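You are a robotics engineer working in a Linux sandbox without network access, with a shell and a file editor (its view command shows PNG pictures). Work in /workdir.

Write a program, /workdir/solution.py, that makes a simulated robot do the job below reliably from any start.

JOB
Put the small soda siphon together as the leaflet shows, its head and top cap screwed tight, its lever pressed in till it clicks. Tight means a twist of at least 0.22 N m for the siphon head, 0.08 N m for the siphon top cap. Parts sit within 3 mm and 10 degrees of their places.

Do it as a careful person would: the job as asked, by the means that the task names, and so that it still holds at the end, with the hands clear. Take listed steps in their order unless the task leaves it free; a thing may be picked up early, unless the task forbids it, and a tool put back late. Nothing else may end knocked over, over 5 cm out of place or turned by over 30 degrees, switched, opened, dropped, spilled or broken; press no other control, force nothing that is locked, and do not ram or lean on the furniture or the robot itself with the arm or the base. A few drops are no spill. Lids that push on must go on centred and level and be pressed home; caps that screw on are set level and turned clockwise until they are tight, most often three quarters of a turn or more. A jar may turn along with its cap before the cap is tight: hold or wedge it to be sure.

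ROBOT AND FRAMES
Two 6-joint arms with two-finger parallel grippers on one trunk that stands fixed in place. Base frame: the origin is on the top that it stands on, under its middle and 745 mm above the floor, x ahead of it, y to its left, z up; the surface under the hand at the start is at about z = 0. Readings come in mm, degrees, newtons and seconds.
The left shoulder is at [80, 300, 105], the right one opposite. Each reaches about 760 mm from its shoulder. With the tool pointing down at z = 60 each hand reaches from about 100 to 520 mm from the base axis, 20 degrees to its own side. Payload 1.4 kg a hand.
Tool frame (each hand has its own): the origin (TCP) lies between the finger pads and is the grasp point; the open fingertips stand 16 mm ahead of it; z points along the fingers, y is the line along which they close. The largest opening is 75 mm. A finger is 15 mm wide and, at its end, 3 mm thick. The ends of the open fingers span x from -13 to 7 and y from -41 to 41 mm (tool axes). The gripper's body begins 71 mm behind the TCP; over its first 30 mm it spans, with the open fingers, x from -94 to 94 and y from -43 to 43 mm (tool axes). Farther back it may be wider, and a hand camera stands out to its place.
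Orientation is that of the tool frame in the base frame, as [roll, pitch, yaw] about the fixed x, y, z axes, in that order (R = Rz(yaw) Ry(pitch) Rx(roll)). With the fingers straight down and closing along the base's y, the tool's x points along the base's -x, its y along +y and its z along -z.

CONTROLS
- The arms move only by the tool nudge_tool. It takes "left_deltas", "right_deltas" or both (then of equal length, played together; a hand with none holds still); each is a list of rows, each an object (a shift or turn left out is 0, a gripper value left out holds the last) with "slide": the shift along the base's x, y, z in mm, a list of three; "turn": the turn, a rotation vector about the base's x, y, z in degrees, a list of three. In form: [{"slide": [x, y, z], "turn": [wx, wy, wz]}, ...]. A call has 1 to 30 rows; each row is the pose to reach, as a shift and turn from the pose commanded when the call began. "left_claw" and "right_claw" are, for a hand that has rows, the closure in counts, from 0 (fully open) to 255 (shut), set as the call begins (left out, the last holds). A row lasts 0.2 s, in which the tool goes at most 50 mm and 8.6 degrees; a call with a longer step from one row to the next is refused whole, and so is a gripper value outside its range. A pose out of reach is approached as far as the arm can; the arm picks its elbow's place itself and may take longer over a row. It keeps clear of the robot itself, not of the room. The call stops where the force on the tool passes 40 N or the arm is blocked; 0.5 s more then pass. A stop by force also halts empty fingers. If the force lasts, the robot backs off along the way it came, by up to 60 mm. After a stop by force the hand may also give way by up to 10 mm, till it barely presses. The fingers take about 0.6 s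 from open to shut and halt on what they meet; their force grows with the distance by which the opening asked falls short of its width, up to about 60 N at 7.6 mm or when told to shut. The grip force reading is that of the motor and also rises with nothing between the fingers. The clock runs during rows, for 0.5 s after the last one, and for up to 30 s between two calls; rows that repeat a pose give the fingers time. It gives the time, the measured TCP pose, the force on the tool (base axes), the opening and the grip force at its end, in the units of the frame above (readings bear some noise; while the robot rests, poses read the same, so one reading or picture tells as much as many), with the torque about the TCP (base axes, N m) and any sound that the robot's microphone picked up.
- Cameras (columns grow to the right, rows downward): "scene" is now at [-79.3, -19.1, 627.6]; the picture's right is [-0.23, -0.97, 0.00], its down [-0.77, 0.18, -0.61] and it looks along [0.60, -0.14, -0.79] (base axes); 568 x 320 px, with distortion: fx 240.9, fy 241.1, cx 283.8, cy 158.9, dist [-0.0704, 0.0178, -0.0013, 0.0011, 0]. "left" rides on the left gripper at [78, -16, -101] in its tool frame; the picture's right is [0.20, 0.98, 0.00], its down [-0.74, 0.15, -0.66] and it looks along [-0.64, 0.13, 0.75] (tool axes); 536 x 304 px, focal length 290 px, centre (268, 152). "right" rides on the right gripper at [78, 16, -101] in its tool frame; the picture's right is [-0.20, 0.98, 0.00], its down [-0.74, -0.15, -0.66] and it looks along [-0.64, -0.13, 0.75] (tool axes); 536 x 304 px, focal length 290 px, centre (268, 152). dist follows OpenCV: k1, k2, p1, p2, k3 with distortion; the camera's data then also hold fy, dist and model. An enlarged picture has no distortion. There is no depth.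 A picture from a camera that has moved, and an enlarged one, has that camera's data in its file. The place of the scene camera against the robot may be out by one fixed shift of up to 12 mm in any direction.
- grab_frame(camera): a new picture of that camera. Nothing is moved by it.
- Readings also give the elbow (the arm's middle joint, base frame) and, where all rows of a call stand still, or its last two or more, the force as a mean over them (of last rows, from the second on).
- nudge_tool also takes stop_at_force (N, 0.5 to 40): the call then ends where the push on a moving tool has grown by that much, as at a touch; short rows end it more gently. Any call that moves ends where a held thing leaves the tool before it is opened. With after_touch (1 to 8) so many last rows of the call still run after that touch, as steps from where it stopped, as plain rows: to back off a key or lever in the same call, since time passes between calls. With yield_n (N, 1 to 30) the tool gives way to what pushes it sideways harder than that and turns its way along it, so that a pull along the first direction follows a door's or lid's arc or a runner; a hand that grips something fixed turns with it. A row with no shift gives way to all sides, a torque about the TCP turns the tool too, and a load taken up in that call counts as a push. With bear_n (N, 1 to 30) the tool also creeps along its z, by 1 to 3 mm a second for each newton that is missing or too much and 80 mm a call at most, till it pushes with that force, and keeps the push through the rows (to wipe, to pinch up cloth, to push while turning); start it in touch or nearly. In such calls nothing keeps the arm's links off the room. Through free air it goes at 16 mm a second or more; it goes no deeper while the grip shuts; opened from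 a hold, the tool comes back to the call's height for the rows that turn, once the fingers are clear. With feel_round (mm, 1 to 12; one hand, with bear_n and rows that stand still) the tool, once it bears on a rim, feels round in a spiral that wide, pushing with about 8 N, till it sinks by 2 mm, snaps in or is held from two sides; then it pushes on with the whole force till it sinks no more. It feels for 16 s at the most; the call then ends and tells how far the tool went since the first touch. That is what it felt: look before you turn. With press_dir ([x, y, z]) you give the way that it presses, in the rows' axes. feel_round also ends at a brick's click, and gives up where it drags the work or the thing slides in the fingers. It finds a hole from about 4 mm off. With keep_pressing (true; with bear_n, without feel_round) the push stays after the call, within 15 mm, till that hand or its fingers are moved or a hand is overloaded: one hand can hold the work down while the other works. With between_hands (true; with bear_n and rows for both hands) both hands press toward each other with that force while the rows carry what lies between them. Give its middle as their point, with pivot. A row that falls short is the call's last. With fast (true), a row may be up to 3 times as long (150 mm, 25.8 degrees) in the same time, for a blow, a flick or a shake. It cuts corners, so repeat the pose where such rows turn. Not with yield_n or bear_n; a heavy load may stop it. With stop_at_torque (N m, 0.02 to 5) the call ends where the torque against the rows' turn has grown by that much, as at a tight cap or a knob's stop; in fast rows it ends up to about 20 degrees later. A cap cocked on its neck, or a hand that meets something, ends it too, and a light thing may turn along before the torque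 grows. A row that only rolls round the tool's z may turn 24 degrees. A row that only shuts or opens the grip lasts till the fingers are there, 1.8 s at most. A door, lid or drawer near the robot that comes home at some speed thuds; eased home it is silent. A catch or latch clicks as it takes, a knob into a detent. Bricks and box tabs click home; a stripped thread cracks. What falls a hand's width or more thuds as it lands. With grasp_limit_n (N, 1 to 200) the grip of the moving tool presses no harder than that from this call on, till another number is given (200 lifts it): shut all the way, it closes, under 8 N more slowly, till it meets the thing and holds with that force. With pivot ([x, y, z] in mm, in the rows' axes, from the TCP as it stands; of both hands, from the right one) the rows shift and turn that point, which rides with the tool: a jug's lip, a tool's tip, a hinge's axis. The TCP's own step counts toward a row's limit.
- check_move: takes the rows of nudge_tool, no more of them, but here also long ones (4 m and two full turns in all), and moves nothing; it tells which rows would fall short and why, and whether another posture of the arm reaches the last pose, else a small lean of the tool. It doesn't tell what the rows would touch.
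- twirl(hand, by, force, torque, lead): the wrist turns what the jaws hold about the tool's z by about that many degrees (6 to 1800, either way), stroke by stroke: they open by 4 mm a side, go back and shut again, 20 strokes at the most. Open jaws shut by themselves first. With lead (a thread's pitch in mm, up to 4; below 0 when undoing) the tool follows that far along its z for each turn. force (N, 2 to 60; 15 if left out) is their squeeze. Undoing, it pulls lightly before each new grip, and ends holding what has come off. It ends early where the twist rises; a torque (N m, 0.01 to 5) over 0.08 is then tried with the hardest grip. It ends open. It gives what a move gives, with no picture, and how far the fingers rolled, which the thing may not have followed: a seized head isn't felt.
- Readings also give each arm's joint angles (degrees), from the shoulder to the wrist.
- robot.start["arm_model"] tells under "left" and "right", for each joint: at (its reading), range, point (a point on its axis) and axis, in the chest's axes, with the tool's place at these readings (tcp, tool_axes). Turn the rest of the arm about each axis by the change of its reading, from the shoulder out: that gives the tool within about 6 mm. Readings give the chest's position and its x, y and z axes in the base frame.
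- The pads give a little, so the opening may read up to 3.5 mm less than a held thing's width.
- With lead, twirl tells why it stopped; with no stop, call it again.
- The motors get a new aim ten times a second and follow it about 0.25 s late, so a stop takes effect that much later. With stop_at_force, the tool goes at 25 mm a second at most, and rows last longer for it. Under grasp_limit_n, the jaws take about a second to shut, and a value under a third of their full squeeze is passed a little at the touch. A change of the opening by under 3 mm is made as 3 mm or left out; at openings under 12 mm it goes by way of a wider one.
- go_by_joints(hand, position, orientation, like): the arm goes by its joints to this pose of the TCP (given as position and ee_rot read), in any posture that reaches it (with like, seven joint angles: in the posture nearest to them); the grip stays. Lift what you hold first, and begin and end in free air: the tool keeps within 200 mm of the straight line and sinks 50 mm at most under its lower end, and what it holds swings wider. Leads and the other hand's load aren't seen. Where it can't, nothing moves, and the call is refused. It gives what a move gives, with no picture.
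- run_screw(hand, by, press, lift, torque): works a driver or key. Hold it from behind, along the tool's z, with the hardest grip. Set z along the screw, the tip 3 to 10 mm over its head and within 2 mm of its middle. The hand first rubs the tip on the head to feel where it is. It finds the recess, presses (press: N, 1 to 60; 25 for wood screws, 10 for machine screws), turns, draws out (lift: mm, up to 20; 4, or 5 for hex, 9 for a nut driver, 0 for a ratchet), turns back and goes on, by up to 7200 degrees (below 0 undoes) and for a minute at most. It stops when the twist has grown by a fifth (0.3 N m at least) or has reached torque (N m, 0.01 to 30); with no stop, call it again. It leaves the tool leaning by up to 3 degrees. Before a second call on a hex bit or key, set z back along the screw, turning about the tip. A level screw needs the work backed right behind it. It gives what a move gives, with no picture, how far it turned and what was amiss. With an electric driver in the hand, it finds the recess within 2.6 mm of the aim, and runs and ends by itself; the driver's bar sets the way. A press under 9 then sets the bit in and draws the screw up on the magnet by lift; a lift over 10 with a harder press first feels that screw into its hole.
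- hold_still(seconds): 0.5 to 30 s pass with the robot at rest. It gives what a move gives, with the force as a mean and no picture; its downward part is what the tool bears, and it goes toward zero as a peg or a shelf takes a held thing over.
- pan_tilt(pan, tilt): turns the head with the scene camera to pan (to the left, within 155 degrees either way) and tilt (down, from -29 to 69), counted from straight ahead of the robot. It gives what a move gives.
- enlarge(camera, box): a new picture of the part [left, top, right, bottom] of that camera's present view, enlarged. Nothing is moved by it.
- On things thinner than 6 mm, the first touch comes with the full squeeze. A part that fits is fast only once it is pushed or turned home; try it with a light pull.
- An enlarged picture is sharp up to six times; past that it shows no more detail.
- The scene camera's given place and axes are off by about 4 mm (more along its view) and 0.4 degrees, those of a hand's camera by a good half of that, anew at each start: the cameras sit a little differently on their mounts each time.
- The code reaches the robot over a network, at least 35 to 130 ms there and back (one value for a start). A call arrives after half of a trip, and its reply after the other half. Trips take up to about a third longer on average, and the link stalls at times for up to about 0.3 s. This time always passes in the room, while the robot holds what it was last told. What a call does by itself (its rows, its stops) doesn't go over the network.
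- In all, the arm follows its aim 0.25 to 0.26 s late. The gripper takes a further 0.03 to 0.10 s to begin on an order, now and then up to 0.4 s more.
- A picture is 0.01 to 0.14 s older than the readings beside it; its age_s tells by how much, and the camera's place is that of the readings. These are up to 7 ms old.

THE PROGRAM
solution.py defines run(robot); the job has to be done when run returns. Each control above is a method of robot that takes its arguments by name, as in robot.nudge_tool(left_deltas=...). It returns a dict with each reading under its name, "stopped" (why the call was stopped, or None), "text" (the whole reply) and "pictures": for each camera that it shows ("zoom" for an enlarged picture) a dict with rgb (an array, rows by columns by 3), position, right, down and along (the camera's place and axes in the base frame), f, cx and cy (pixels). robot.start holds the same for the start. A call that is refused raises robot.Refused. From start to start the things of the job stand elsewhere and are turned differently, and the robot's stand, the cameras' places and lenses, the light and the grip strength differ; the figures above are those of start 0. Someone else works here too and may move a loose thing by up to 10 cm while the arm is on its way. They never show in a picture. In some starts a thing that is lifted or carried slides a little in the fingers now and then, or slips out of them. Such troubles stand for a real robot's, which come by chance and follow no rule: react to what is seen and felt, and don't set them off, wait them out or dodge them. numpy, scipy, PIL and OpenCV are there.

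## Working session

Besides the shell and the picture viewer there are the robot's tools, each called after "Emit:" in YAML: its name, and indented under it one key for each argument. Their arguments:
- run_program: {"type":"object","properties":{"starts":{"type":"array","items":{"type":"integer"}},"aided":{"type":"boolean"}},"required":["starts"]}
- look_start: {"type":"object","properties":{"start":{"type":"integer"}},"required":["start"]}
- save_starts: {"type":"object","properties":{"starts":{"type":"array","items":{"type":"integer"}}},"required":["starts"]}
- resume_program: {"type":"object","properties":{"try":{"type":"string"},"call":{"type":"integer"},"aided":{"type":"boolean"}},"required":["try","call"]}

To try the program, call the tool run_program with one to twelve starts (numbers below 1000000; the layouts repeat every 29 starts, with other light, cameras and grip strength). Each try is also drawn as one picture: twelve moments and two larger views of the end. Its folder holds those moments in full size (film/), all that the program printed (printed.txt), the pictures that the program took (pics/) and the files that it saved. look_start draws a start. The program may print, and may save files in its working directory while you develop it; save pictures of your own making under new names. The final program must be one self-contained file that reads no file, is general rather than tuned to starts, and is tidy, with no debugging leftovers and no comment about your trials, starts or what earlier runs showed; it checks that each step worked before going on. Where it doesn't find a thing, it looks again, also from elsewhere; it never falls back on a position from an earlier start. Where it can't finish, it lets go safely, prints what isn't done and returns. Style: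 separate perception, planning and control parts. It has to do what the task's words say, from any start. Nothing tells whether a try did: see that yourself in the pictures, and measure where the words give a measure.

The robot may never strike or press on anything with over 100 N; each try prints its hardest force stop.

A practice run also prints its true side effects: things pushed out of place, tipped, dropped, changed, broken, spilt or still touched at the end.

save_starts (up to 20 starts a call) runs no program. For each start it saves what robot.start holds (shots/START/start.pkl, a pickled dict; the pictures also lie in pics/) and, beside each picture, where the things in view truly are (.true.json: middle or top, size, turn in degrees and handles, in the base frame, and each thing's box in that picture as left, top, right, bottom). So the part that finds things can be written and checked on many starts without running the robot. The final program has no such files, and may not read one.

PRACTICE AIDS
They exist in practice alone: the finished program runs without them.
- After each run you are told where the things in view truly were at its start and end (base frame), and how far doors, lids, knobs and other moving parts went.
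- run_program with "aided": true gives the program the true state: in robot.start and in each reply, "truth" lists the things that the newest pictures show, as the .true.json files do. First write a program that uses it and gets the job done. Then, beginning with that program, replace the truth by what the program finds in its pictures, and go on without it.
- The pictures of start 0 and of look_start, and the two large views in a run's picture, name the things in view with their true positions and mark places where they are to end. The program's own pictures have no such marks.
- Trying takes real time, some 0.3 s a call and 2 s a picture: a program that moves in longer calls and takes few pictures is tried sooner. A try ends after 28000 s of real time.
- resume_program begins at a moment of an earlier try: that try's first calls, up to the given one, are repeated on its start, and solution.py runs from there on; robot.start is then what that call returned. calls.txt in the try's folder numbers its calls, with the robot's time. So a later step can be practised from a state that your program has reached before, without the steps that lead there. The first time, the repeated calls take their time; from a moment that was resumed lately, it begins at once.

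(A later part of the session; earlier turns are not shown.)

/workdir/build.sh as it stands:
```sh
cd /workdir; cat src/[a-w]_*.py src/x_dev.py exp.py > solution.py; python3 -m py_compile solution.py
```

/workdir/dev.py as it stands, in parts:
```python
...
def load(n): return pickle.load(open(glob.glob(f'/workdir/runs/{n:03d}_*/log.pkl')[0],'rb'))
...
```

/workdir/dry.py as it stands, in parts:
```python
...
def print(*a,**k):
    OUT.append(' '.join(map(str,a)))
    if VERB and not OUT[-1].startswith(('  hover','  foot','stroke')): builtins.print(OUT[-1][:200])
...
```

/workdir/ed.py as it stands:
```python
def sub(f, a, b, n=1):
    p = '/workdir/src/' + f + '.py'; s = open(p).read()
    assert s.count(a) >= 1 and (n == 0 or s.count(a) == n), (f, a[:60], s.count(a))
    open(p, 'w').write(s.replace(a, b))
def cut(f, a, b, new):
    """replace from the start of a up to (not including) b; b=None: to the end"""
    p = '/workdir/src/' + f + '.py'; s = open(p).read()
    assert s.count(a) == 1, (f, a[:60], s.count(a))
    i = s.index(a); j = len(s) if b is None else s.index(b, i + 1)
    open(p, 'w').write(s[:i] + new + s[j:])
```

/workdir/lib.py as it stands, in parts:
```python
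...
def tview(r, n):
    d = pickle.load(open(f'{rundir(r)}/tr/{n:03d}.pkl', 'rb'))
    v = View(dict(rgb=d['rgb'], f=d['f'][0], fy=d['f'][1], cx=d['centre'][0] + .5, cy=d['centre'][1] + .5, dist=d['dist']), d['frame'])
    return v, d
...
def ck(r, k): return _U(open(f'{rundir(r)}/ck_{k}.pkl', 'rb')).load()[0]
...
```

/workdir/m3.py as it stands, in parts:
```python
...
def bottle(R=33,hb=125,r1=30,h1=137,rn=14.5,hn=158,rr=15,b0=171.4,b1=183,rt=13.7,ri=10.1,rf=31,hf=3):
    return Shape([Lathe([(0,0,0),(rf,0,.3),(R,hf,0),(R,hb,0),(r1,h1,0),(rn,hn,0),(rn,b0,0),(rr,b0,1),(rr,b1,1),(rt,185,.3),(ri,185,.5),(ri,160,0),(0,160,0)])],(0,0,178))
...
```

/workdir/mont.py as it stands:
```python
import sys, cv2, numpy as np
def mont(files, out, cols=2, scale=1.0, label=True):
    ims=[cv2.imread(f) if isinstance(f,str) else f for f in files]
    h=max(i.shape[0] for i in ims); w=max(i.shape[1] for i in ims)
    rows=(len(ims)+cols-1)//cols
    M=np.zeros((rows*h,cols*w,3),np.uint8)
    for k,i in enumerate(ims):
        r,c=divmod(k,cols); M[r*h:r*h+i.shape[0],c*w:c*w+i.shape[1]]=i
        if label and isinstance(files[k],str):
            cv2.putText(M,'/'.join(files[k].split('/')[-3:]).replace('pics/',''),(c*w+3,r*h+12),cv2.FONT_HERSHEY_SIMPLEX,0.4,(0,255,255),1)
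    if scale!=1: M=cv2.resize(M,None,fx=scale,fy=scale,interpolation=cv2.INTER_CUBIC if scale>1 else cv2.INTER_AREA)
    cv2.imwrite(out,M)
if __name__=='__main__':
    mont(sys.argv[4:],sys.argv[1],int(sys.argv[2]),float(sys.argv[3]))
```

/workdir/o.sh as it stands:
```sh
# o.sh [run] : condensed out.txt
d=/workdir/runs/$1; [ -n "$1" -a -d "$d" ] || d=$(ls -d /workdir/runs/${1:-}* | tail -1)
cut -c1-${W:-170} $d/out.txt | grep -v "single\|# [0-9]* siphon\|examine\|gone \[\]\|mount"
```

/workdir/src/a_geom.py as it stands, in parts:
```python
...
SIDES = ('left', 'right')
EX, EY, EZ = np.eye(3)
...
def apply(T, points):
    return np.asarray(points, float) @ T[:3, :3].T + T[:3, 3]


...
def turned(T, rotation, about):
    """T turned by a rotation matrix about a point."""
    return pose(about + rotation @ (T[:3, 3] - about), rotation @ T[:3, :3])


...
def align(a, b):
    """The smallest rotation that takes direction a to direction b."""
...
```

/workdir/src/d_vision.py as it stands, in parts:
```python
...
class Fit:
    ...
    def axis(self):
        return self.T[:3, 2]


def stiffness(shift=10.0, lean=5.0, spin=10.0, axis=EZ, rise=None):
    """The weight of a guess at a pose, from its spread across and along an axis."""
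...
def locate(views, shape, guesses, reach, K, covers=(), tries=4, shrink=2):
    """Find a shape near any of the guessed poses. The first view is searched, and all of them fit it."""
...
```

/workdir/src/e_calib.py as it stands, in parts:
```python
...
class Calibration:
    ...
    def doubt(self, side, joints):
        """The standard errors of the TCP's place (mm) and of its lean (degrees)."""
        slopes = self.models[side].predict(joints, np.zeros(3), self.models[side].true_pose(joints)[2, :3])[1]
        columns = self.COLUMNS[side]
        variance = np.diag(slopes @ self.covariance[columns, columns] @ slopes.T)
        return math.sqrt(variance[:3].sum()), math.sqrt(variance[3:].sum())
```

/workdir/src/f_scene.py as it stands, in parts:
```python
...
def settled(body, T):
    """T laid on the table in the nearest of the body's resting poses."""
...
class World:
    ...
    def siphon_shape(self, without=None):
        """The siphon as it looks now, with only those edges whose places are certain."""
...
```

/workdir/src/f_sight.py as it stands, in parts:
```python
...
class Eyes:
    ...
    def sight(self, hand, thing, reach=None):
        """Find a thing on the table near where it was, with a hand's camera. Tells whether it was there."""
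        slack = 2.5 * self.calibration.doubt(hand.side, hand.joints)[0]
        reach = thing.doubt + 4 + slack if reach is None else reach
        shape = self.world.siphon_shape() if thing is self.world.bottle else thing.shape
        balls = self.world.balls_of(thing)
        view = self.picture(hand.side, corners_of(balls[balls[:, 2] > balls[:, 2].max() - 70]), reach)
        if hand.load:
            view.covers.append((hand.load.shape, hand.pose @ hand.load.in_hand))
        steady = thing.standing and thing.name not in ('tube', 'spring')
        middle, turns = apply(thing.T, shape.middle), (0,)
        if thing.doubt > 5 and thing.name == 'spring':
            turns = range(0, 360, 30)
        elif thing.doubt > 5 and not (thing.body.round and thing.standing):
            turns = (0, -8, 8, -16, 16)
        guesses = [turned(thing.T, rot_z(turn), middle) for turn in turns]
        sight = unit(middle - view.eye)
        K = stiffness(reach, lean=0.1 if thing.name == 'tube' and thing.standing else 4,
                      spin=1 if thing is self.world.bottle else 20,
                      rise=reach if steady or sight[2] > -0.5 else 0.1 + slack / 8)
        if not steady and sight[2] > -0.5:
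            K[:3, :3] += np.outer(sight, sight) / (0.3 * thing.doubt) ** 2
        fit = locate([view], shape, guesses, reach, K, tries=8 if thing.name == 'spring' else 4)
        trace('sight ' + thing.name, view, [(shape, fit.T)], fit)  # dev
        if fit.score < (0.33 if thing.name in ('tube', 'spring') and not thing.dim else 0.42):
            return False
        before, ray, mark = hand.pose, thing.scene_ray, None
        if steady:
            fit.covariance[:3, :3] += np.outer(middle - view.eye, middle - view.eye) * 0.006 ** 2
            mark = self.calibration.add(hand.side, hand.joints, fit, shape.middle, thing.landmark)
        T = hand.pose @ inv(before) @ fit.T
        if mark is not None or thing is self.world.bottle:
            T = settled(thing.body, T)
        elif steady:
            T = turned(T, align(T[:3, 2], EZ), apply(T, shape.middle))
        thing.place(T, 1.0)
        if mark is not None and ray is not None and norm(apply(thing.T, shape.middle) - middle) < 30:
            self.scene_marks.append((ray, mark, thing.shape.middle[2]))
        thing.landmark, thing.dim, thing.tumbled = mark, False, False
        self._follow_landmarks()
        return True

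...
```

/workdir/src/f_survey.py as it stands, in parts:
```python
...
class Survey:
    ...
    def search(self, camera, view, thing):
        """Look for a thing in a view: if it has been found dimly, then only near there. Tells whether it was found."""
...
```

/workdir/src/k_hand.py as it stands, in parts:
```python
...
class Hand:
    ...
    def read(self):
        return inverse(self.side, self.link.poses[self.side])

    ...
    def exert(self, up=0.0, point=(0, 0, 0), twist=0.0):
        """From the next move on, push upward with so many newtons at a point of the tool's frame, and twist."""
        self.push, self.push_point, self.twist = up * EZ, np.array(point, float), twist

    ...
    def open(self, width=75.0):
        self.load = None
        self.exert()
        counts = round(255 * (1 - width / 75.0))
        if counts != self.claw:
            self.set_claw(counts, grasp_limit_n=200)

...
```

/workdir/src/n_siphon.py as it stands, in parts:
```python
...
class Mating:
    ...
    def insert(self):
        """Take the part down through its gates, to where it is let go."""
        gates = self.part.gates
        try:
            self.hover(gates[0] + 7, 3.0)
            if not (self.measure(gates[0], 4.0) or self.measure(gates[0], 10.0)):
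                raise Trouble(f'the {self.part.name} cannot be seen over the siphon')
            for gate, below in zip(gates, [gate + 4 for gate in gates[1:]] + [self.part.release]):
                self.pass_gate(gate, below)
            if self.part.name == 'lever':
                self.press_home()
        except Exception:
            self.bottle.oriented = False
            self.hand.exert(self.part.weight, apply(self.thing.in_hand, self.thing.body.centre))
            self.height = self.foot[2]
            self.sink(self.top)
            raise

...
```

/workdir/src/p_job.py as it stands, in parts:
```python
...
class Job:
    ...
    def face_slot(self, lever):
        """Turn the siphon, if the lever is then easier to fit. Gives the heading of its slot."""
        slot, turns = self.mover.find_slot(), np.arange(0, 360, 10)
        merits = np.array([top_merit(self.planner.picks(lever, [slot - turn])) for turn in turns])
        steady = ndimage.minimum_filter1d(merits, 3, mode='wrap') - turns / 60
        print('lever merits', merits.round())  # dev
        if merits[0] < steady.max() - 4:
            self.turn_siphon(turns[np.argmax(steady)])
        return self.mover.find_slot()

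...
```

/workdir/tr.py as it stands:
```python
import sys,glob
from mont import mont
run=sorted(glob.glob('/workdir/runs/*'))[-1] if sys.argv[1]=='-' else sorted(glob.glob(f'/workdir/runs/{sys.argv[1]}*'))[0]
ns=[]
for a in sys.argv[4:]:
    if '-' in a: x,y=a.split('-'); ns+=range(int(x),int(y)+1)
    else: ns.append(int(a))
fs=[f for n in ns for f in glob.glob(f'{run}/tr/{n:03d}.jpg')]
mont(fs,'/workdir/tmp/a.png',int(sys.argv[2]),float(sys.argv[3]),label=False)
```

```bash
cd /workdir/runs/083_start125/pics && for n in 575 578 581 583 590 593 594 596 601 602 604 605 606 607 609 613; do python3 -c "
import json,glob
f=glob.glob('$n*.json')[0]; d=json.load(open(f)); print(f,d['position'],d['along'],d['f'],d['cx'],d['cy'])"; done; python3 /workdir/mont.py /workdir/tmp/a.png 2 1.2 594_right.png 596_zoom.png 591_scene.png 590_zoom.png; cat ../calls.txt | sed -n 540,565p | tr '\n' ';'
```

```text
575_zoom.json [234.3, -214.6, 61.3] [0.9624, 0.2709, -0.023] 941.8 304.7 416.8
578_zoom.json [298.7, -209.5, 173.8] [0.7477, 0.2666, -0.6082] 775.2 272.1 370.7
581_zoom.json [269.6, -155.3, 86.1] [0.9811, -0.0816, -0.1754] 760.0 285.9 398.0
583_zoom.json [282.1, -152.5, 64.6] [0.9831, -0.0824, -0.1637] 869.4 293.3 384.0
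590_zoom.json [292.0, -154.5, 64.5] [0.9816, -0.0754, -0.1754] 785.4 284.9 262.0
593_zoom.json [243.2, -65.7, 299.1] [0.4192, 0.8948, -0.1541] 779.5 285.1 254.3
594_right.json [242.4, -65.1, 299.0] [0.4176, 0.8956, -0.1533] 290.3 268.0 152.0
596_zoom.json [96.4, 91.5, 267.0] [0.9724, -0.1632, 0.167] 504.8 294.0 264.3
601_zoom.json [219.2, -60.9, 291.4] [0.4138, 0.8964, -0.1586] 555.3 302.8 290.8
602_zoom.json [96.6, 91.6, 267.0] [0.9725, -0.1625, 0.1668] 784.2 273.7 410.6
604_zoom.json [201.9, 240.7, 266.2] [0.371, -0.918, 0.1399] 895.9 266.1 469.1
605_zoom.json [219.1, -60.9, 291.4] [0.4138, 0.8965, -0.1586] 480.8 298.3 251.8
606_zoom.json [201.9, 240.7, 266.2] [0.3711, -0.918, 0.1398] 783.7 266.2 410.4
607_zoom.json [-80.2, 0.0, 623.8] [0.5743, 0.0004, -0.8186] 1318.4 406.3 306.5
609_zoom.json [75.0, 92.5, 268.2] [0.9711, -0.1676, 0.1698] 773.4 255.3 405.0
613_zoom.json [218.6, -61.6, 300.6] [0.4154, 0.8981, -0.1448] 780.9 284.4 254.8
540 778.6 s nudge_tool;541 780.2 s nudge_tool;542 781.1 s nudge_tool;543 782.7 s nudge_tool;544 782.8 s enlarge;545 783.5 s grab_frame;546 787.0 s nudge_tool;547 787.1 s enlarge;548 787.8 s grab_frame;549 791.9 s nudge_tool;550 792.0 s enlarge;551 794.3 s nudge_tool;552 795.5 s nudge_tool;553 796.7 s nudge_tool;554 798.0 s nudge_tool;555 798.1 s enlarge;556 798.9 s enlarge;557 803.4 s nudge_tool;558 803.5 s enlarge;559 804.3 s enlarge;560 805.0 s enlarge;561 805.6 s enlarge;562 809.8 s nudge_tool;563 809.9 s enlarge;564 812.3 s nudge_tool;565 813.1 s nudge_tool;
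```

View /workdir/tmp/a.png

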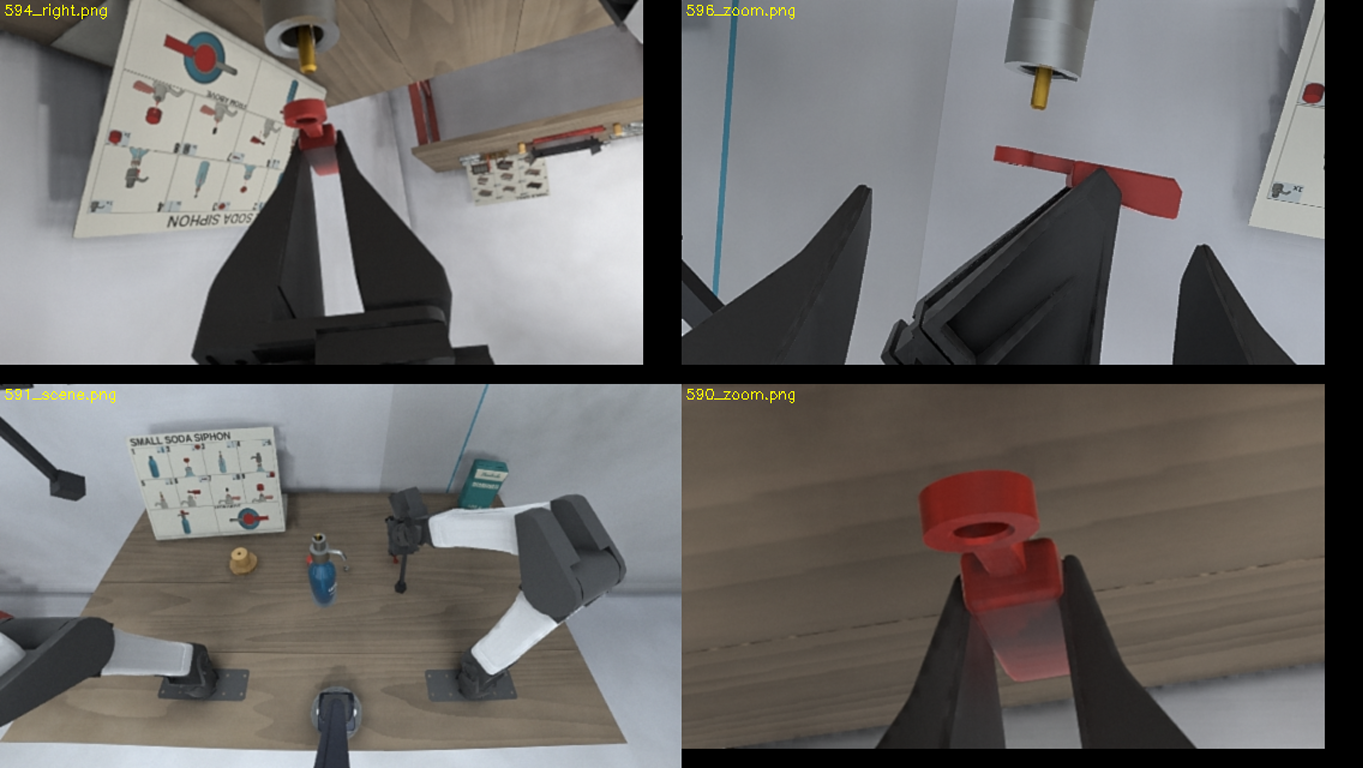

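```bash
cd /workdir && cat lib.py; grep -n "STEP" runs/084_start125/out.txt; W=150 sh o.sh 084_start125 | sed -n '/STEP 7/,/STEP 8/p' | head -50
```

```text
import glob, pickle, os, numpy as np
_src = ''.join(open(f).read() for f in sorted(glob.glob('/workdir/src/[a-w]_*.py')))
exec(_src)
np.set_printoptions(precision=2, suppress=True, linewidth=200)
def trace(*a, **k): pass
def rundir(r='-'): return sorted(glob.glob('/workdir/runs/*'))[-1] if r == '-' else sorted(glob.glob(f'/workdir/runs/{r}*'))[0]
def log(r='-'):
    out = []
    with open(rundir(r) + '/log.pkl', 'rb') as f:
        while True:
            try: out.append(pickle.load(f))
            except EOFError: return out
def tview(r, n):
    d = pickle.load(open(f'{rundir(r)}/tr/{n:03d}.pkl', 'rb'))
    v = View(dict(rgb=d['rgb'], f=d['f'][0], fy=d['f'][1], cx=d['centre'][0] + .5, cy=d['centre'][1] + .5, dist=d['dist']), d['frame'])
    return v, d
class _U(pickle.Unpickler):
    def persistent_load(s, k): return None if k[0] == 'robot' else {'cls': globals(), 'part': PARTS, 'body': BODIES, 'shape': SHAPES}[k[0]][k[1]]
def ck(r, k): return _U(open(f'{rundir(r)}/ck_{k}.pkl', 'rb')).load()[0]
Thing.former = None
1:===== STEP 0 look at the table: call 0 clock 0.0 real 0 cpu 1
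26:===== STEP 1 stand the bottle between the arms: call 29 clock 40.1 real 20 cpu 5
40:===== STEP 2 put the seal in place: call 52 clock 89.9 real 56 cpu 26
73:===== STEP 3 put the tube in place: call 98 clock 143.8 real 84 cpu 32
125:===== STEP 4 put the head in place: call 158 clock 213.8 real 117 cpu 39
181:===== STEP 5 screw the head tight: call 245 clock 344.9 real 190 cpu 65
207:===== STEP 6 put the plunger in place: call 413 clock 603.2 real 398 cpu 70
242:===== STEP 7 put the lever in place: call 473 clock 675.4 real 431 cpu 77
300:===== STEP 8 put the spring in place: call 554 clock 793.7 real 500 cpu 96
334:===== STEP 9 put the cap in place: call 595 clock 850.4 real 534 cpu 108
377:===== STEP 10 screw the cap tight: call 647 clock 922.1 real 571 cpu 119
399:===== STEP 11 take the hands clear: call 821 clock 1213.0 real 815 cpu 122
===== STEP 7 put the lever in place: call 473 clock 675.4 real 431 cpu 77
lever merits [-99. -99. -99. -99. -99.  40.  41.  42.  43.  43.  43.  43.  42.  41.  41.  36.  40.  41.  42.  42.  43.  42.  42.  41.  40.  36. -99. -
  # 115 sight bottle 0.67 n270 [282.04  35.93   0.24] axis [-0.18 -0.08]
  # 116 sight bottle 0.68 n303 [281.79  32.47  -0.71] axis [0.02 0.21]
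stroke head h 172.5 turn 80 [] w 24.9 [281.77  34.78]
  # 117 sight bottle 0.54 n234 [286.6   31.93  -0.1 ] axis [-0.26  0.06]
   spin [(-107.3, 26, 0.56, 0.21), (-147.8, -15, 0.17, 0.27), (83.7, -15, 0.14, 0.91), (-61.1, -17, 0.13, 0.35)]
  # 120 sight lever 0.60 n224 [271.37 -73.25   0.48] axis [-0.53  0.13]
approach lever right 1 merit 27 lean 47 [ 54.23  -2.25 142.3    2.53  28.25  35.2 ]
  # 121 sight lever 0.74 n258 [270.67 -74.16   0.61] axis [-0.41  0.08]
  # 122 sight lever 0.70 n290 [271.09 -74.22   0.47] axis [-0.32  0.04]
at grasp t721.6 right p [293.13 -69.75  17.23] lag [-0.06  0.97  2.37] E [ 1.7   0.43 -2.02  0.07] F [-0.2 -0.4  0.5] M [-0.02  0.05  0.  ] w 35.0 0.1
lifted t725.5 right p [292.85 -69.54  41.03] lag [-1.2   0.47 -0.4 ] E [ 0.35  0.04 -0.5   0.01] F [4.  4.8 0.8] M [-0.13  0.13  0.1 ] w 12.7 45.0 Non
  # 123 inspect lever 0.69 n206 [271.42 -73.72  24.92] axis [-0.35 -0.09]
   in hand change [ 0.47 -0.26  0.57] [-0.89 -0.32 -0.95]
  # 124 inspect lever 0.70 n207 [286.08  30.54 259.41] axis [-0.16 -0.24]
   in hand change [-0.37  0.08 -0.18] [0.04 0.22 0.03]
  # 125 sight bottle 0.59 n90 [286.15  31.5    0.  ] axis [-0.31  0.59]
  # 126 sight bottle 0.67 n108 [254.84  49.99   1.72] axis [ 7.84 -4.62]
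  hover 1 [  0.23   0.48 249.21]
   compare [ 0.28  0.23 -0.37] [0.06 0.23 0.13] [0.75 0.67]
  foot [  0.51   0.71 248.84] bias [ 0.24  0.24 -0.38]
  hover 0 [ -0.16   0.84 245.38]
   compare [ 0.34 -0.8   0.23] [-0.12 -0.36 -0.04] [0.71 0.7 ]
  foot [  0.18   0.04 245.62] bias [ 0.56 -0.55 -0.15]
  hover 2 [ -0.49   0.15 245.71]
descend 238 foot [ -0.26  -0.15 234.49] t757.4 right p [290.79  54.71 250.63] lag [-0.84  0.22 -2.03] E [ 0.07 -0.53  0.49  0.07] F [2.6 1.8 2.2] M [-
descend 235.5 foot [ -0.39   0.05 234.48] t758.2 right p [290.65  54.91 250.62] lag [-0.54  0.13 -2.53] E [ 0.05 -0.67  0.54  0.07] F [-1.  -1.3 -2.1]
  hover 0 [ -0.59  -0.2  234.21]
   compare [-0.84  0.65 -0.02] [-0.02  0.1  -0.1 ] [0.7  0.77]
  foot [ -1.42   0.45 234.19] bias [-0.22  0.09 -0.2 ]
  hover 2 [ -0.37  -0.06 233.53]
descend 226.5 foot [  0.    -0.02 226.21] t773.0 right p [291.69  54.2  242.43] lag [-0.91  0.7  -1.98] E [ 0.23 -0.39  0.49  0.01] F [1.1 1.5 1.4] M 
descend 222.0 foot [  0.12  -0.   221.61] t774.2 right p [291.82  54.21 237.83] lag [-1.6   1.25 -2.07] E [ 0.22 -0.55  0.63  0.02] F [4.2 4.4 5.6] M 
press 6 foot [  0.06  -1.11 218.57] t776.7 right p [291.73  53.15 234.74] lag [-0.68 -0.48 -1.11] E [ 0.25  0.12 -6.01 -0.02] F [ 3.   2.9 10.8] M [-0
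press 9 foot [  0.4   -2.16 217.35] t778.3 right p [292.13  52.12 233.48] lag [-1.29 -0.84 -2.37] E [-0.03 -0.26 -8.75  0.01] F [-0.9 -0.2  9. ] M [-0
press 12 foot [  0.48  -2.68 216.28] t779.9 right p [292.26  51.69 232.27] lag [-0.62 -1.25 -3.22] E [ -0.09  -0.17 -11.63  -0.  ] F [ 0.3  1.5 12.1] 
press 15 foot [  0.34  -3.5  214.9 ] t781.6 right p [292.21  50.93 230.76] lag [-0.76 -1.53 -4.31] E [ -0.2   -0.38 -14.44   0.01] F [-1.7 -1.9 10.1] 
  SOUND 548 snap
press 18 foot [  0.84  -3.66 213.32] t783.2 right p [292.79  50.84 229.06] lag [-0.62 -0.8  -5.59] E [ -0.42  -0.84 -16.97   0.03] F [-1.1 -0.3 17.2] 
  # 140 seated lever 0.57 n93 [284.93  33.41 218.7 ] axis [ 1.1  -0.88]
seated lever (array([-0.18,  0.06,  0.7 ]), array([ 1.1 , -0.88]))
===== STEP 8 put the spring in place: call 554 clock 793.7 real 500 cpu 96
```

```bash
cd /workdir && python3 - <<'EOF'
import glob,re,numpy as np
n=0;big=[]
for f in sorted(glob.glob('runs/08[0-4]_*/out.txt')+glob.glob('runs/07[89]_*/out.txt')):
    step=0
    for l in open(f):
        m=re.match(r'===== STEP (\d+)',l)
        if m: step=int(m[1])
        m=re.search(r'# (\d+) sight (\w+) ([\d.]+) n(\d+) \[(.*?)\] axis \[(.*?)\]',l)
        if m and m[2]=='bottle' and step>=2 and float(m[3])>=0.42:
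            a=np.array(m[6].split(),float); n+=1
            if np.hypot(*a)>2: big.append((f[5:-8],step,m[1],m[3],m[4],a))
print(n,len(big))
for b in big: print(b)
EOF
python3 tr.py 084_start125 2 0.8 125 126
```

```text
973 17
('078_start77', 7, '117', '0.65', '102', array([0.67, 2.66]))
('078_start78', 7, '121', '0.58', '126', array([ 3.16, -1.77]))
('078_start79', 8, '131', '0.62', '138', array([1.31, 2.64]))
('078_start83', 7, '116', '0.56', '121', array([ 1.71, -1.55]))
('078_start83', 8, '137', '0.56', '125', array([ 2.  , -0.92]))
('078_start83', 10, '178', '0.76', '165', array([-0.18,  2.07]))
('078_start87', 7, '104', '0.59', '66', array([-0.44, -2.13]))
('080_start90', 8, '151', '0.53', '113', array([ 2.3 , -0.33]))
('080_start92', 2, '95', '0.73', '94', array([ 3.92, -3.2 ]))
('081_start100', 7, '120', '0.56', '125', array([2.64, 2.9 ]))
('081_start101', 7, '131', '0.57', '95', array([2.29, 6.4 ]))
('081_start102', 4, '60', '0.59', '193', array([-1.8 , -1.24]))
('081_start103', 7, '108', '0.68', '107', array([2.3 , 2.58]))
('081_start106', 9, '153', '0.60', '80', array([2.98, 3.91]))
('082_start115', 7, '119', '0.59', '126', array([2.24, 1.65]))
('082_start115', 8, '140', '0.62', '126', array([2.6 , 1.14]))
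('084_start125', 7, '126', '0.67', '108', array([ 7.84, -4.62]))
```

View /workdir/tmp/a.png

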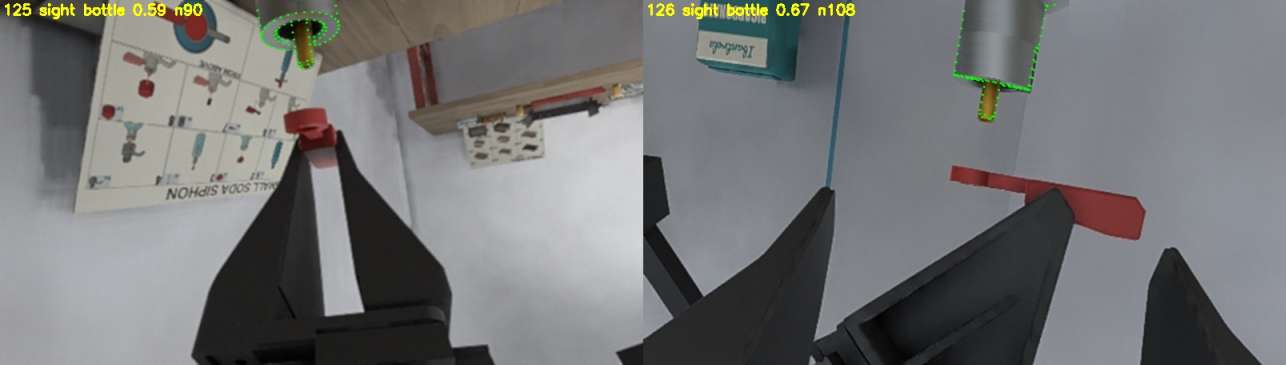

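```bash
cd /workdir && cat > t9.py <<'EOF'
exec(open('/workdir/lib.py').read())
import re
cases=[('078_start77',7,117),('078_start78',7,121),('078_start79',8,131),('078_start83',7,116),('078_start83',8,137),('078_start87',7,104),('080_start90',8,151),('080_start92',2,95),('081_start100',7,120),('081_start101',7,131),('081_start103',7,108),('081_start106',9,153),('082_start115',7,119),('082_start115',8,140),('084_start125',7,126),('084_start125',7,125)]
for r,k,n in cases:
    m=ck(r,k); v,d=tview(r,n); w=m.world
    T=d['fit'][1]
    if k==7: w.bottle.oriented=True
    shape=w.siphon_shape(); mid=apply(T,shape.middle)
    G=settled(w.bottle.body,turned(T,align(T[:3,2],EZ),mid))
    out=[]
    for lean in (4,1.5,0.8):
        f=locate([v],shape,[G],8,stiffness(8,lean,1,rise=8))
        out.append(f'{f.score:.2f} ax{np.degrees(f.axis[:2]).round(1)} d{(apply(f.T,shape.middle)-apply(G,shape.middle)).round(1)}')
    print(r,n,'doubt',np.round([m.calibration.doubt(s,m.hands[s].joints) for s in SIDES],2).ravel(),' | '.join(out))
EOF
python3 t9.py
```

```text
078_start77 117 doubt [3.12 0.31 3.06 0.28] 0.65 ax[0.7 2.7] d[0.  0.  0.8] | 0.71 ax[-0.4  0.2] d[-0.2 -0.4  0.4] | 0.71 ax[-0.3  0.2] d[-0.2 -0.3  0.4]
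078_start78 121 doubt [3.01 0.29 3.03 0.21] 0.58 ax[ 3.  -1.7] d[-0.   0.  -0.2] | 0.64 ax[ 0.2 -0.3] d[ 0.7 -0.6  0.2] | 0.64 ax[ 0.1 -0.2] d[ 0.7 -0.6  0.2]
078_start79 131 doubt [3.03 0.22 3.05 0.27] 0.63 ax[1.4 2.9] d[ 0.2  0.3 -0.6] | 0.64 ax[0.  0.3] d[-0.7 -1.1 -0.4] | 0.64 ax[0.  0.2] d[-0.7 -1.2 -0.4]
078_start83 116 doubt [3.12 0.28 3.14 0.2 ] 0.55 ax[ 1.8 -1.6] d[-0.  -0.  -0.7] | 0.55 ax[0.1 0.5] d[-0.9  0.9 -0.2] | 0.56 ax[0.1 0.4] d[-0.9  0.9 -0.3]
078_start83 137 doubt [3.1  0.33 3.11 0.18] 0.60 ax[ 6.7 -5.5] d[ 1.8 -1.8 -1.9] | 0.56 ax[0.2 0.5] d[-0.4  0.4  0. ] | 0.57 ax[0.1 0.3] d[-0.4  0.3 -0. ]
078_start87 104 doubt [3.34 0.38 3.34 0.21] 0.58 ax[-0.5 -2.2] d[ 0.2 -0.1  1.9] | 0.55 ax[-0.3 -0.8] d[-0.5 -0.   2.5] | 0.52 ax[-0.1 -0.3] d[-0.7 -0.1  2.7]
080_start90 151 doubt [3.12 0.18 3.01 0.24] 0.53 ax[ 2.3 -0.2] d[-0.2  0.1 -0.1] | 0.51 ax[-0.   0.3] d[ 0.2 -0.3  0.1] | 0.51 ax[-0.   0.2] d[ 0.2 -0.3  0.1]
080_start92 95 doubt [3.38 0.32 4.9  0.65] 0.72 ax[ 0.2 -0.2] d[-0.5  0.3 -0.2] | 0.72 ax[-0.2  0. ] d[-0.7  0.5 -0. ] | 0.72 ax[-0.2  0. ] d[-1.   0.8  0.1]
081_start100 120 doubt [3.06 0.21 3.08 0.26] 0.56 ax[2.6 2.9] d[-0.  -0.  -0.4] | 0.59 ax[ 0. -0.] d[-2.3 -1.9  0.3] | 0.60 ax[-0. -0.] d[-2.3 -2.   0.3]
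081_start101 131 doubt [3.09 0.27 3.03 0.24] 0.57 ax[2.3 6.3] d[-0.1 -0.2 -0.8] | 0.48 ax[0.2 0.5] d[ 2.4  4.1 -1.2] | 0.47 ax[0.  0.2] d[ 2.4  4.  -1.1]
081_start103 108 doubt [3.18 0.41 3.01 0.19] 0.68 ax[2.3 2.6] d[-0.  -0.  -3.1] | 0.69 ax[0.9 0.5] d[ 0.2  0.2 -3.5] | 0.69 ax[0.5 0.3] d[ 0.3  0.2 -3.5]
081_start106 153 doubt [3.01 0.18 3.06 0.28] 0.60 ax[2.9 3.9] d[-0.  -0.1  0.4] | 0.63 ax[0.2 0. ] d[-0.2 -0.3  0.3] | 0.63 ax[0.1 0. ] d[-0.2 -0.3  0.2]
082_start115 119 doubt [3.11 0.34 3.1  0.25] 0.59 ax[2.2 1.6] d[-0.  -0.   0.1] | 0.65 ax[0.3 0.2] d[-0.2 -0.1 -0. ] | 0.65 ax[0.2 0.1] d[-0.2 -0.1 -0. ]
082_start115 140 doubt [2.92 0.18 3.01 0.24] 0.62 ax[2.6 1.1] d[ 0.   0.  -0.2] | 0.65 ax[0.3 0.1] d[-0.3 -0.1 -0.4] | 0.66 ax[0.3 0. ] d[-0.4 -0.2 -0.4]
084_start125 126 doubt [3.1  0.31 2.94 0.2 ] 0.67 ax[ 7.8 -4.6] d[ 0.1 -0.1 -1.2] | 0.61 ax[ 0.3 -0. ] d[-1.3  0.8  0.3] | 0.61 ax[0.2 0. ] d[-1.3  0.8  0.3]
084_start125 125 doubt [3.1  0.31 2.94 0.2 ] 0.58 ax[-0.2  0.6] d[-0.  -0.1  0. ] | 0.58 ax[ 0.2 -0.1] d[-0.1 -0.3  0.1] | 0.57 ax[ 0.1 -0.1] d[-0.  -0.3  0. ]
```

```bash
cd /workdir && cat > e1.py <<'EOF'
from ed import *
f='f_sight'
sub(f, '''        slack = 2.5 * self.calibration.doubt(hand.side, hand.joints)[0]
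''', '''        slack, tilt = 2.5 * np.array(self.calibration.doubt(hand.side, hand.joints))
''')
sub(f, '''        K = stiffness(reach, lean=0.1 if thing.name == 'tube' and thing.standing else 4,
                      spin=1 if thing is self.world.bottle else 20,
''', '''        lean = min(4.0, 0.8 + tilt) if steady else 0.1 if thing.name == 'tube' and thing.standing else 4.0
        K = stiffness(reach, lean, spin=1 if thing is self.world.bottle else 20,
''')
sub(f, '''        if mark is not None or thing is self.world.bottle:
            T = settled(thing.body, T)
        elif steady:
            T = turned(T, align(T[:3, 2], EZ), apply(T, shape.middle))
''', '''        if steady:
            T = turned(T, align(T[:3, 2], EZ), apply(T, shape.middle))
        if mark is not None or thing is self.world.bottle:
            T = settled(thing.body, T)
''')
EOF
python3 e1.py; cd runs/083_start123/pics; ls *.png | awk -F_ '$1>560 && $1<800' | tr '\n' ' '
```

```text
561_zoom.png 564_scene.png 565_zoom.png 566_zoom.png 567_zoom.png 568_zoom.png 569_zoom.png 570_zoom.png 571_zoom.png 572_zoom.png 574_left.png 576_left.png 578_left.png 580_left.png 582_left.png 586_left.png 589_left.png 592_left.png 595_left.png 598_left.png 602_left.png 604_left.png 606_left.png 609_left.png 613_left.png 615_left.png 616_scene.png 618_zoom.png 619_zoom.png 621_zoom.png 624_zoom.png 625_zoom.png 628_zoom.png 629_zoom.png 639_zoom.png 641_zoom.png 644_zoom.png 646_zoom.png 659_zoom.png 660_scene.png 663_zoom.png 664_left.png 667_zoom.png 670_zoom.png 671_zoom.png 674_zoom.png 675_zoom.png 682_zoom.png 683_zoom.png 690_zoom.png 693_zoom.png 705_zoom.png 
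```

```bash
cd /workdir/runs/083_start123/pics && ls *.png | awk -F_ '$1>500 && $1<565' | tr '\n' ' '; python3 /workdir/mont.py /workdir/tmp/a.png 4 0.6 $(ls *.png | awk -F_ '$1>530 && $1<565' | tail -12) 616_scene.png 618_zoom.png 619_zoom.png 621_zoom.png
```

```text
510_zoom.png 513_zoom.png 516_zoom.png 518_zoom.png 529_zoom.png 530_scene.png 532_zoom.png 533_zoom.png 536_zoom.png 539_zoom.png 540_zoom.png 541_zoom.png 543_zoom.png 544_zoom.png 545_zoom.png 546_zoom.png 548_zoom.png 552_zoom.png 553_scene.png 554_zoom.png 555_zoom.png 556_scene.png 557_zoom.png 558_left.png 559_right.png 560_zoom.png 561_zoom.png 564_scene.png 
```

View /workdir/tmp/a.png

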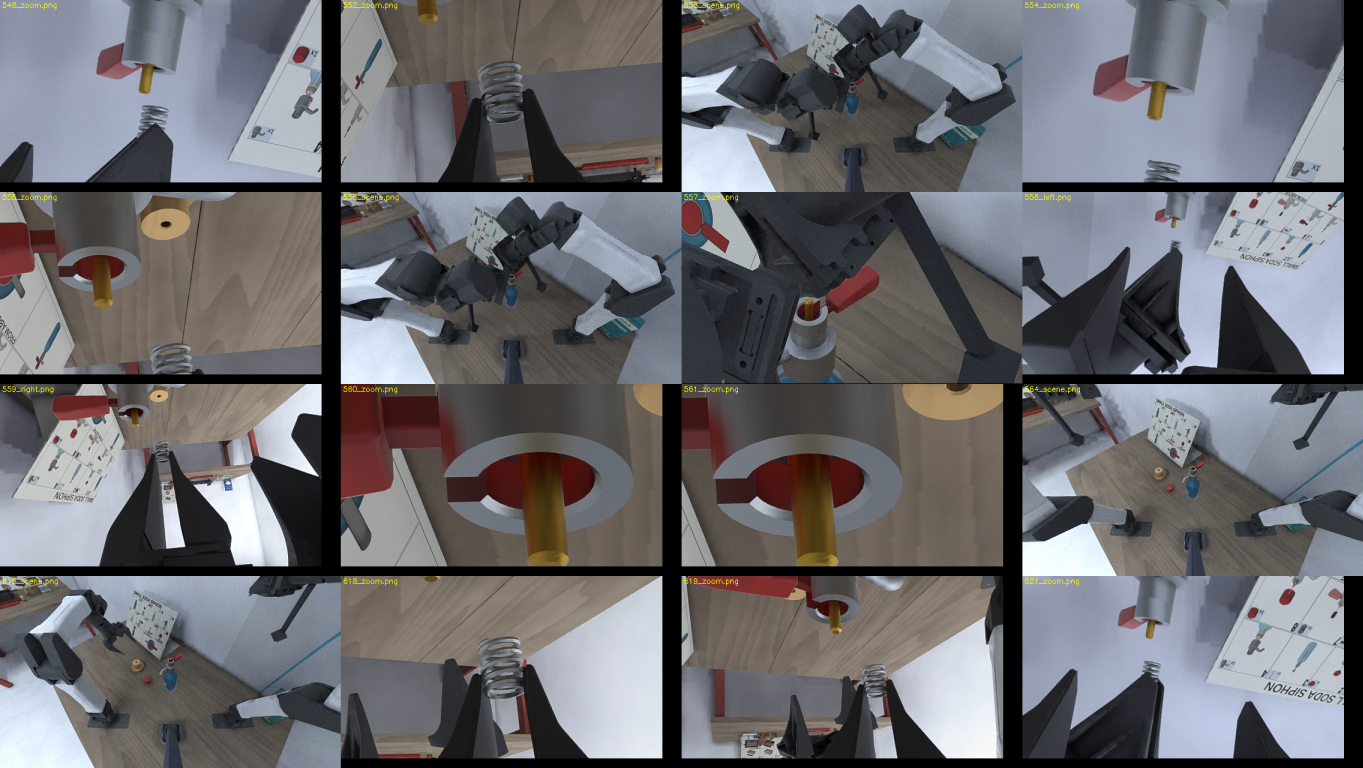

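```bash
cd /workdir && cat > e1.py <<'EOF'
from ed import *
sub('n_siphon', '''            self.bottle.oriented = False
            self.hand.exert(self.part.weight''', '''            self.bottle.oriented, self.bottle.doubt = False, 12.0
            self.hand.exert(self.part.weight''')
EOF
python3 e1.py; sh build.sh; sed -n '/def sight/,/def glance/p' src/f_sight.py
```

```text
    def sight(self, hand, thing, reach=None):
        """Find a thing on the table near where it was, with a hand's camera. Tells whether it was there."""
        slack, tilt = 2.5 * np.array(self.calibration.doubt(hand.side, hand.joints))
        reach = thing.doubt + 4 + slack if reach is None else reach
        shape = self.world.siphon_shape() if thing is self.world.bottle else thing.shape
        balls = self.world.balls_of(thing)
        view = self.picture(hand.side, corners_of(balls[balls[:, 2] > balls[:, 2].max() - 70]), reach)
        if hand.load:
            view.covers.append((hand.load.shape, hand.pose @ hand.load.in_hand))
        steady = thing.standing and thing.name not in ('tube', 'spring')
        middle, turns = apply(thing.T, shape.middle), (0,)
        if thing.doubt > 5 and thing.name == 'spring':
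            turns = range(0, 360, 30)
        elif thing.doubt > 5 and not (thing.body.round and thing.standing):
            turns = (0, -8, 8, -16, 16)
        guesses = [turned(thing.T, rot_z(turn), middle) for turn in turns]
        sight = unit(middle - view.eye)
        lean = min(4.0, 0.8 + tilt) if steady else 0.1 if thing.name == 'tube' and thing.standing else 4.0
        K = stiffness(reach, lean, spin=1 if thing is self.world.bottle else 20,
                      rise=reach if steady or sight[2] > -0.5 else 0.1 + slack / 8)
        if not steady and sight[2] > -0.5:
            K[:3, :3] += np.outer(sight, sight) / (0.3 * thing.doubt) ** 2
        fit = locate([view], shape, guesses, reach, K, tries=8 if thing.name == 'spring' else 4)
        trace('sight ' + thing.name, view, [(shape, fit.T)], fit)  # dev
        if fit.score < (0.33 if thing.name in ('tube', 'spring') and not thing.dim else 0.42):
            return False
        before, ray, mark = hand.pose, thing.scene_ray, None
        if steady:
            fit.covariance[:3, :3] += np.outer(middle - view.eye, middle - view.eye) * 0.006 ** 2
            mark = self.calibration.add(hand.side, hand.joints, fit, shape.middle, thing.landmark)
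        T = hand.pose @ inv(before) @ fit.T
        if steady:
            T = turned(T, align(T[:3, 2], EZ), apply(T, shape.middle))
        if mark is not None or thing is self.world.bottle:
            T = settled(thing.body, T)
        thing.place(T, 1.0)
        if mark is not None and ray is not None and norm(apply(thing.T, shape.middle) - middle) < 30:
            self.scene_marks.append((ray, mark, thing.shape.middle[2]))
        thing.landmark, thing.dim, thing.tumbled = mark, False, False
        self._follow_landmarks()
        return True

    def glance(self, hand, thing):
```

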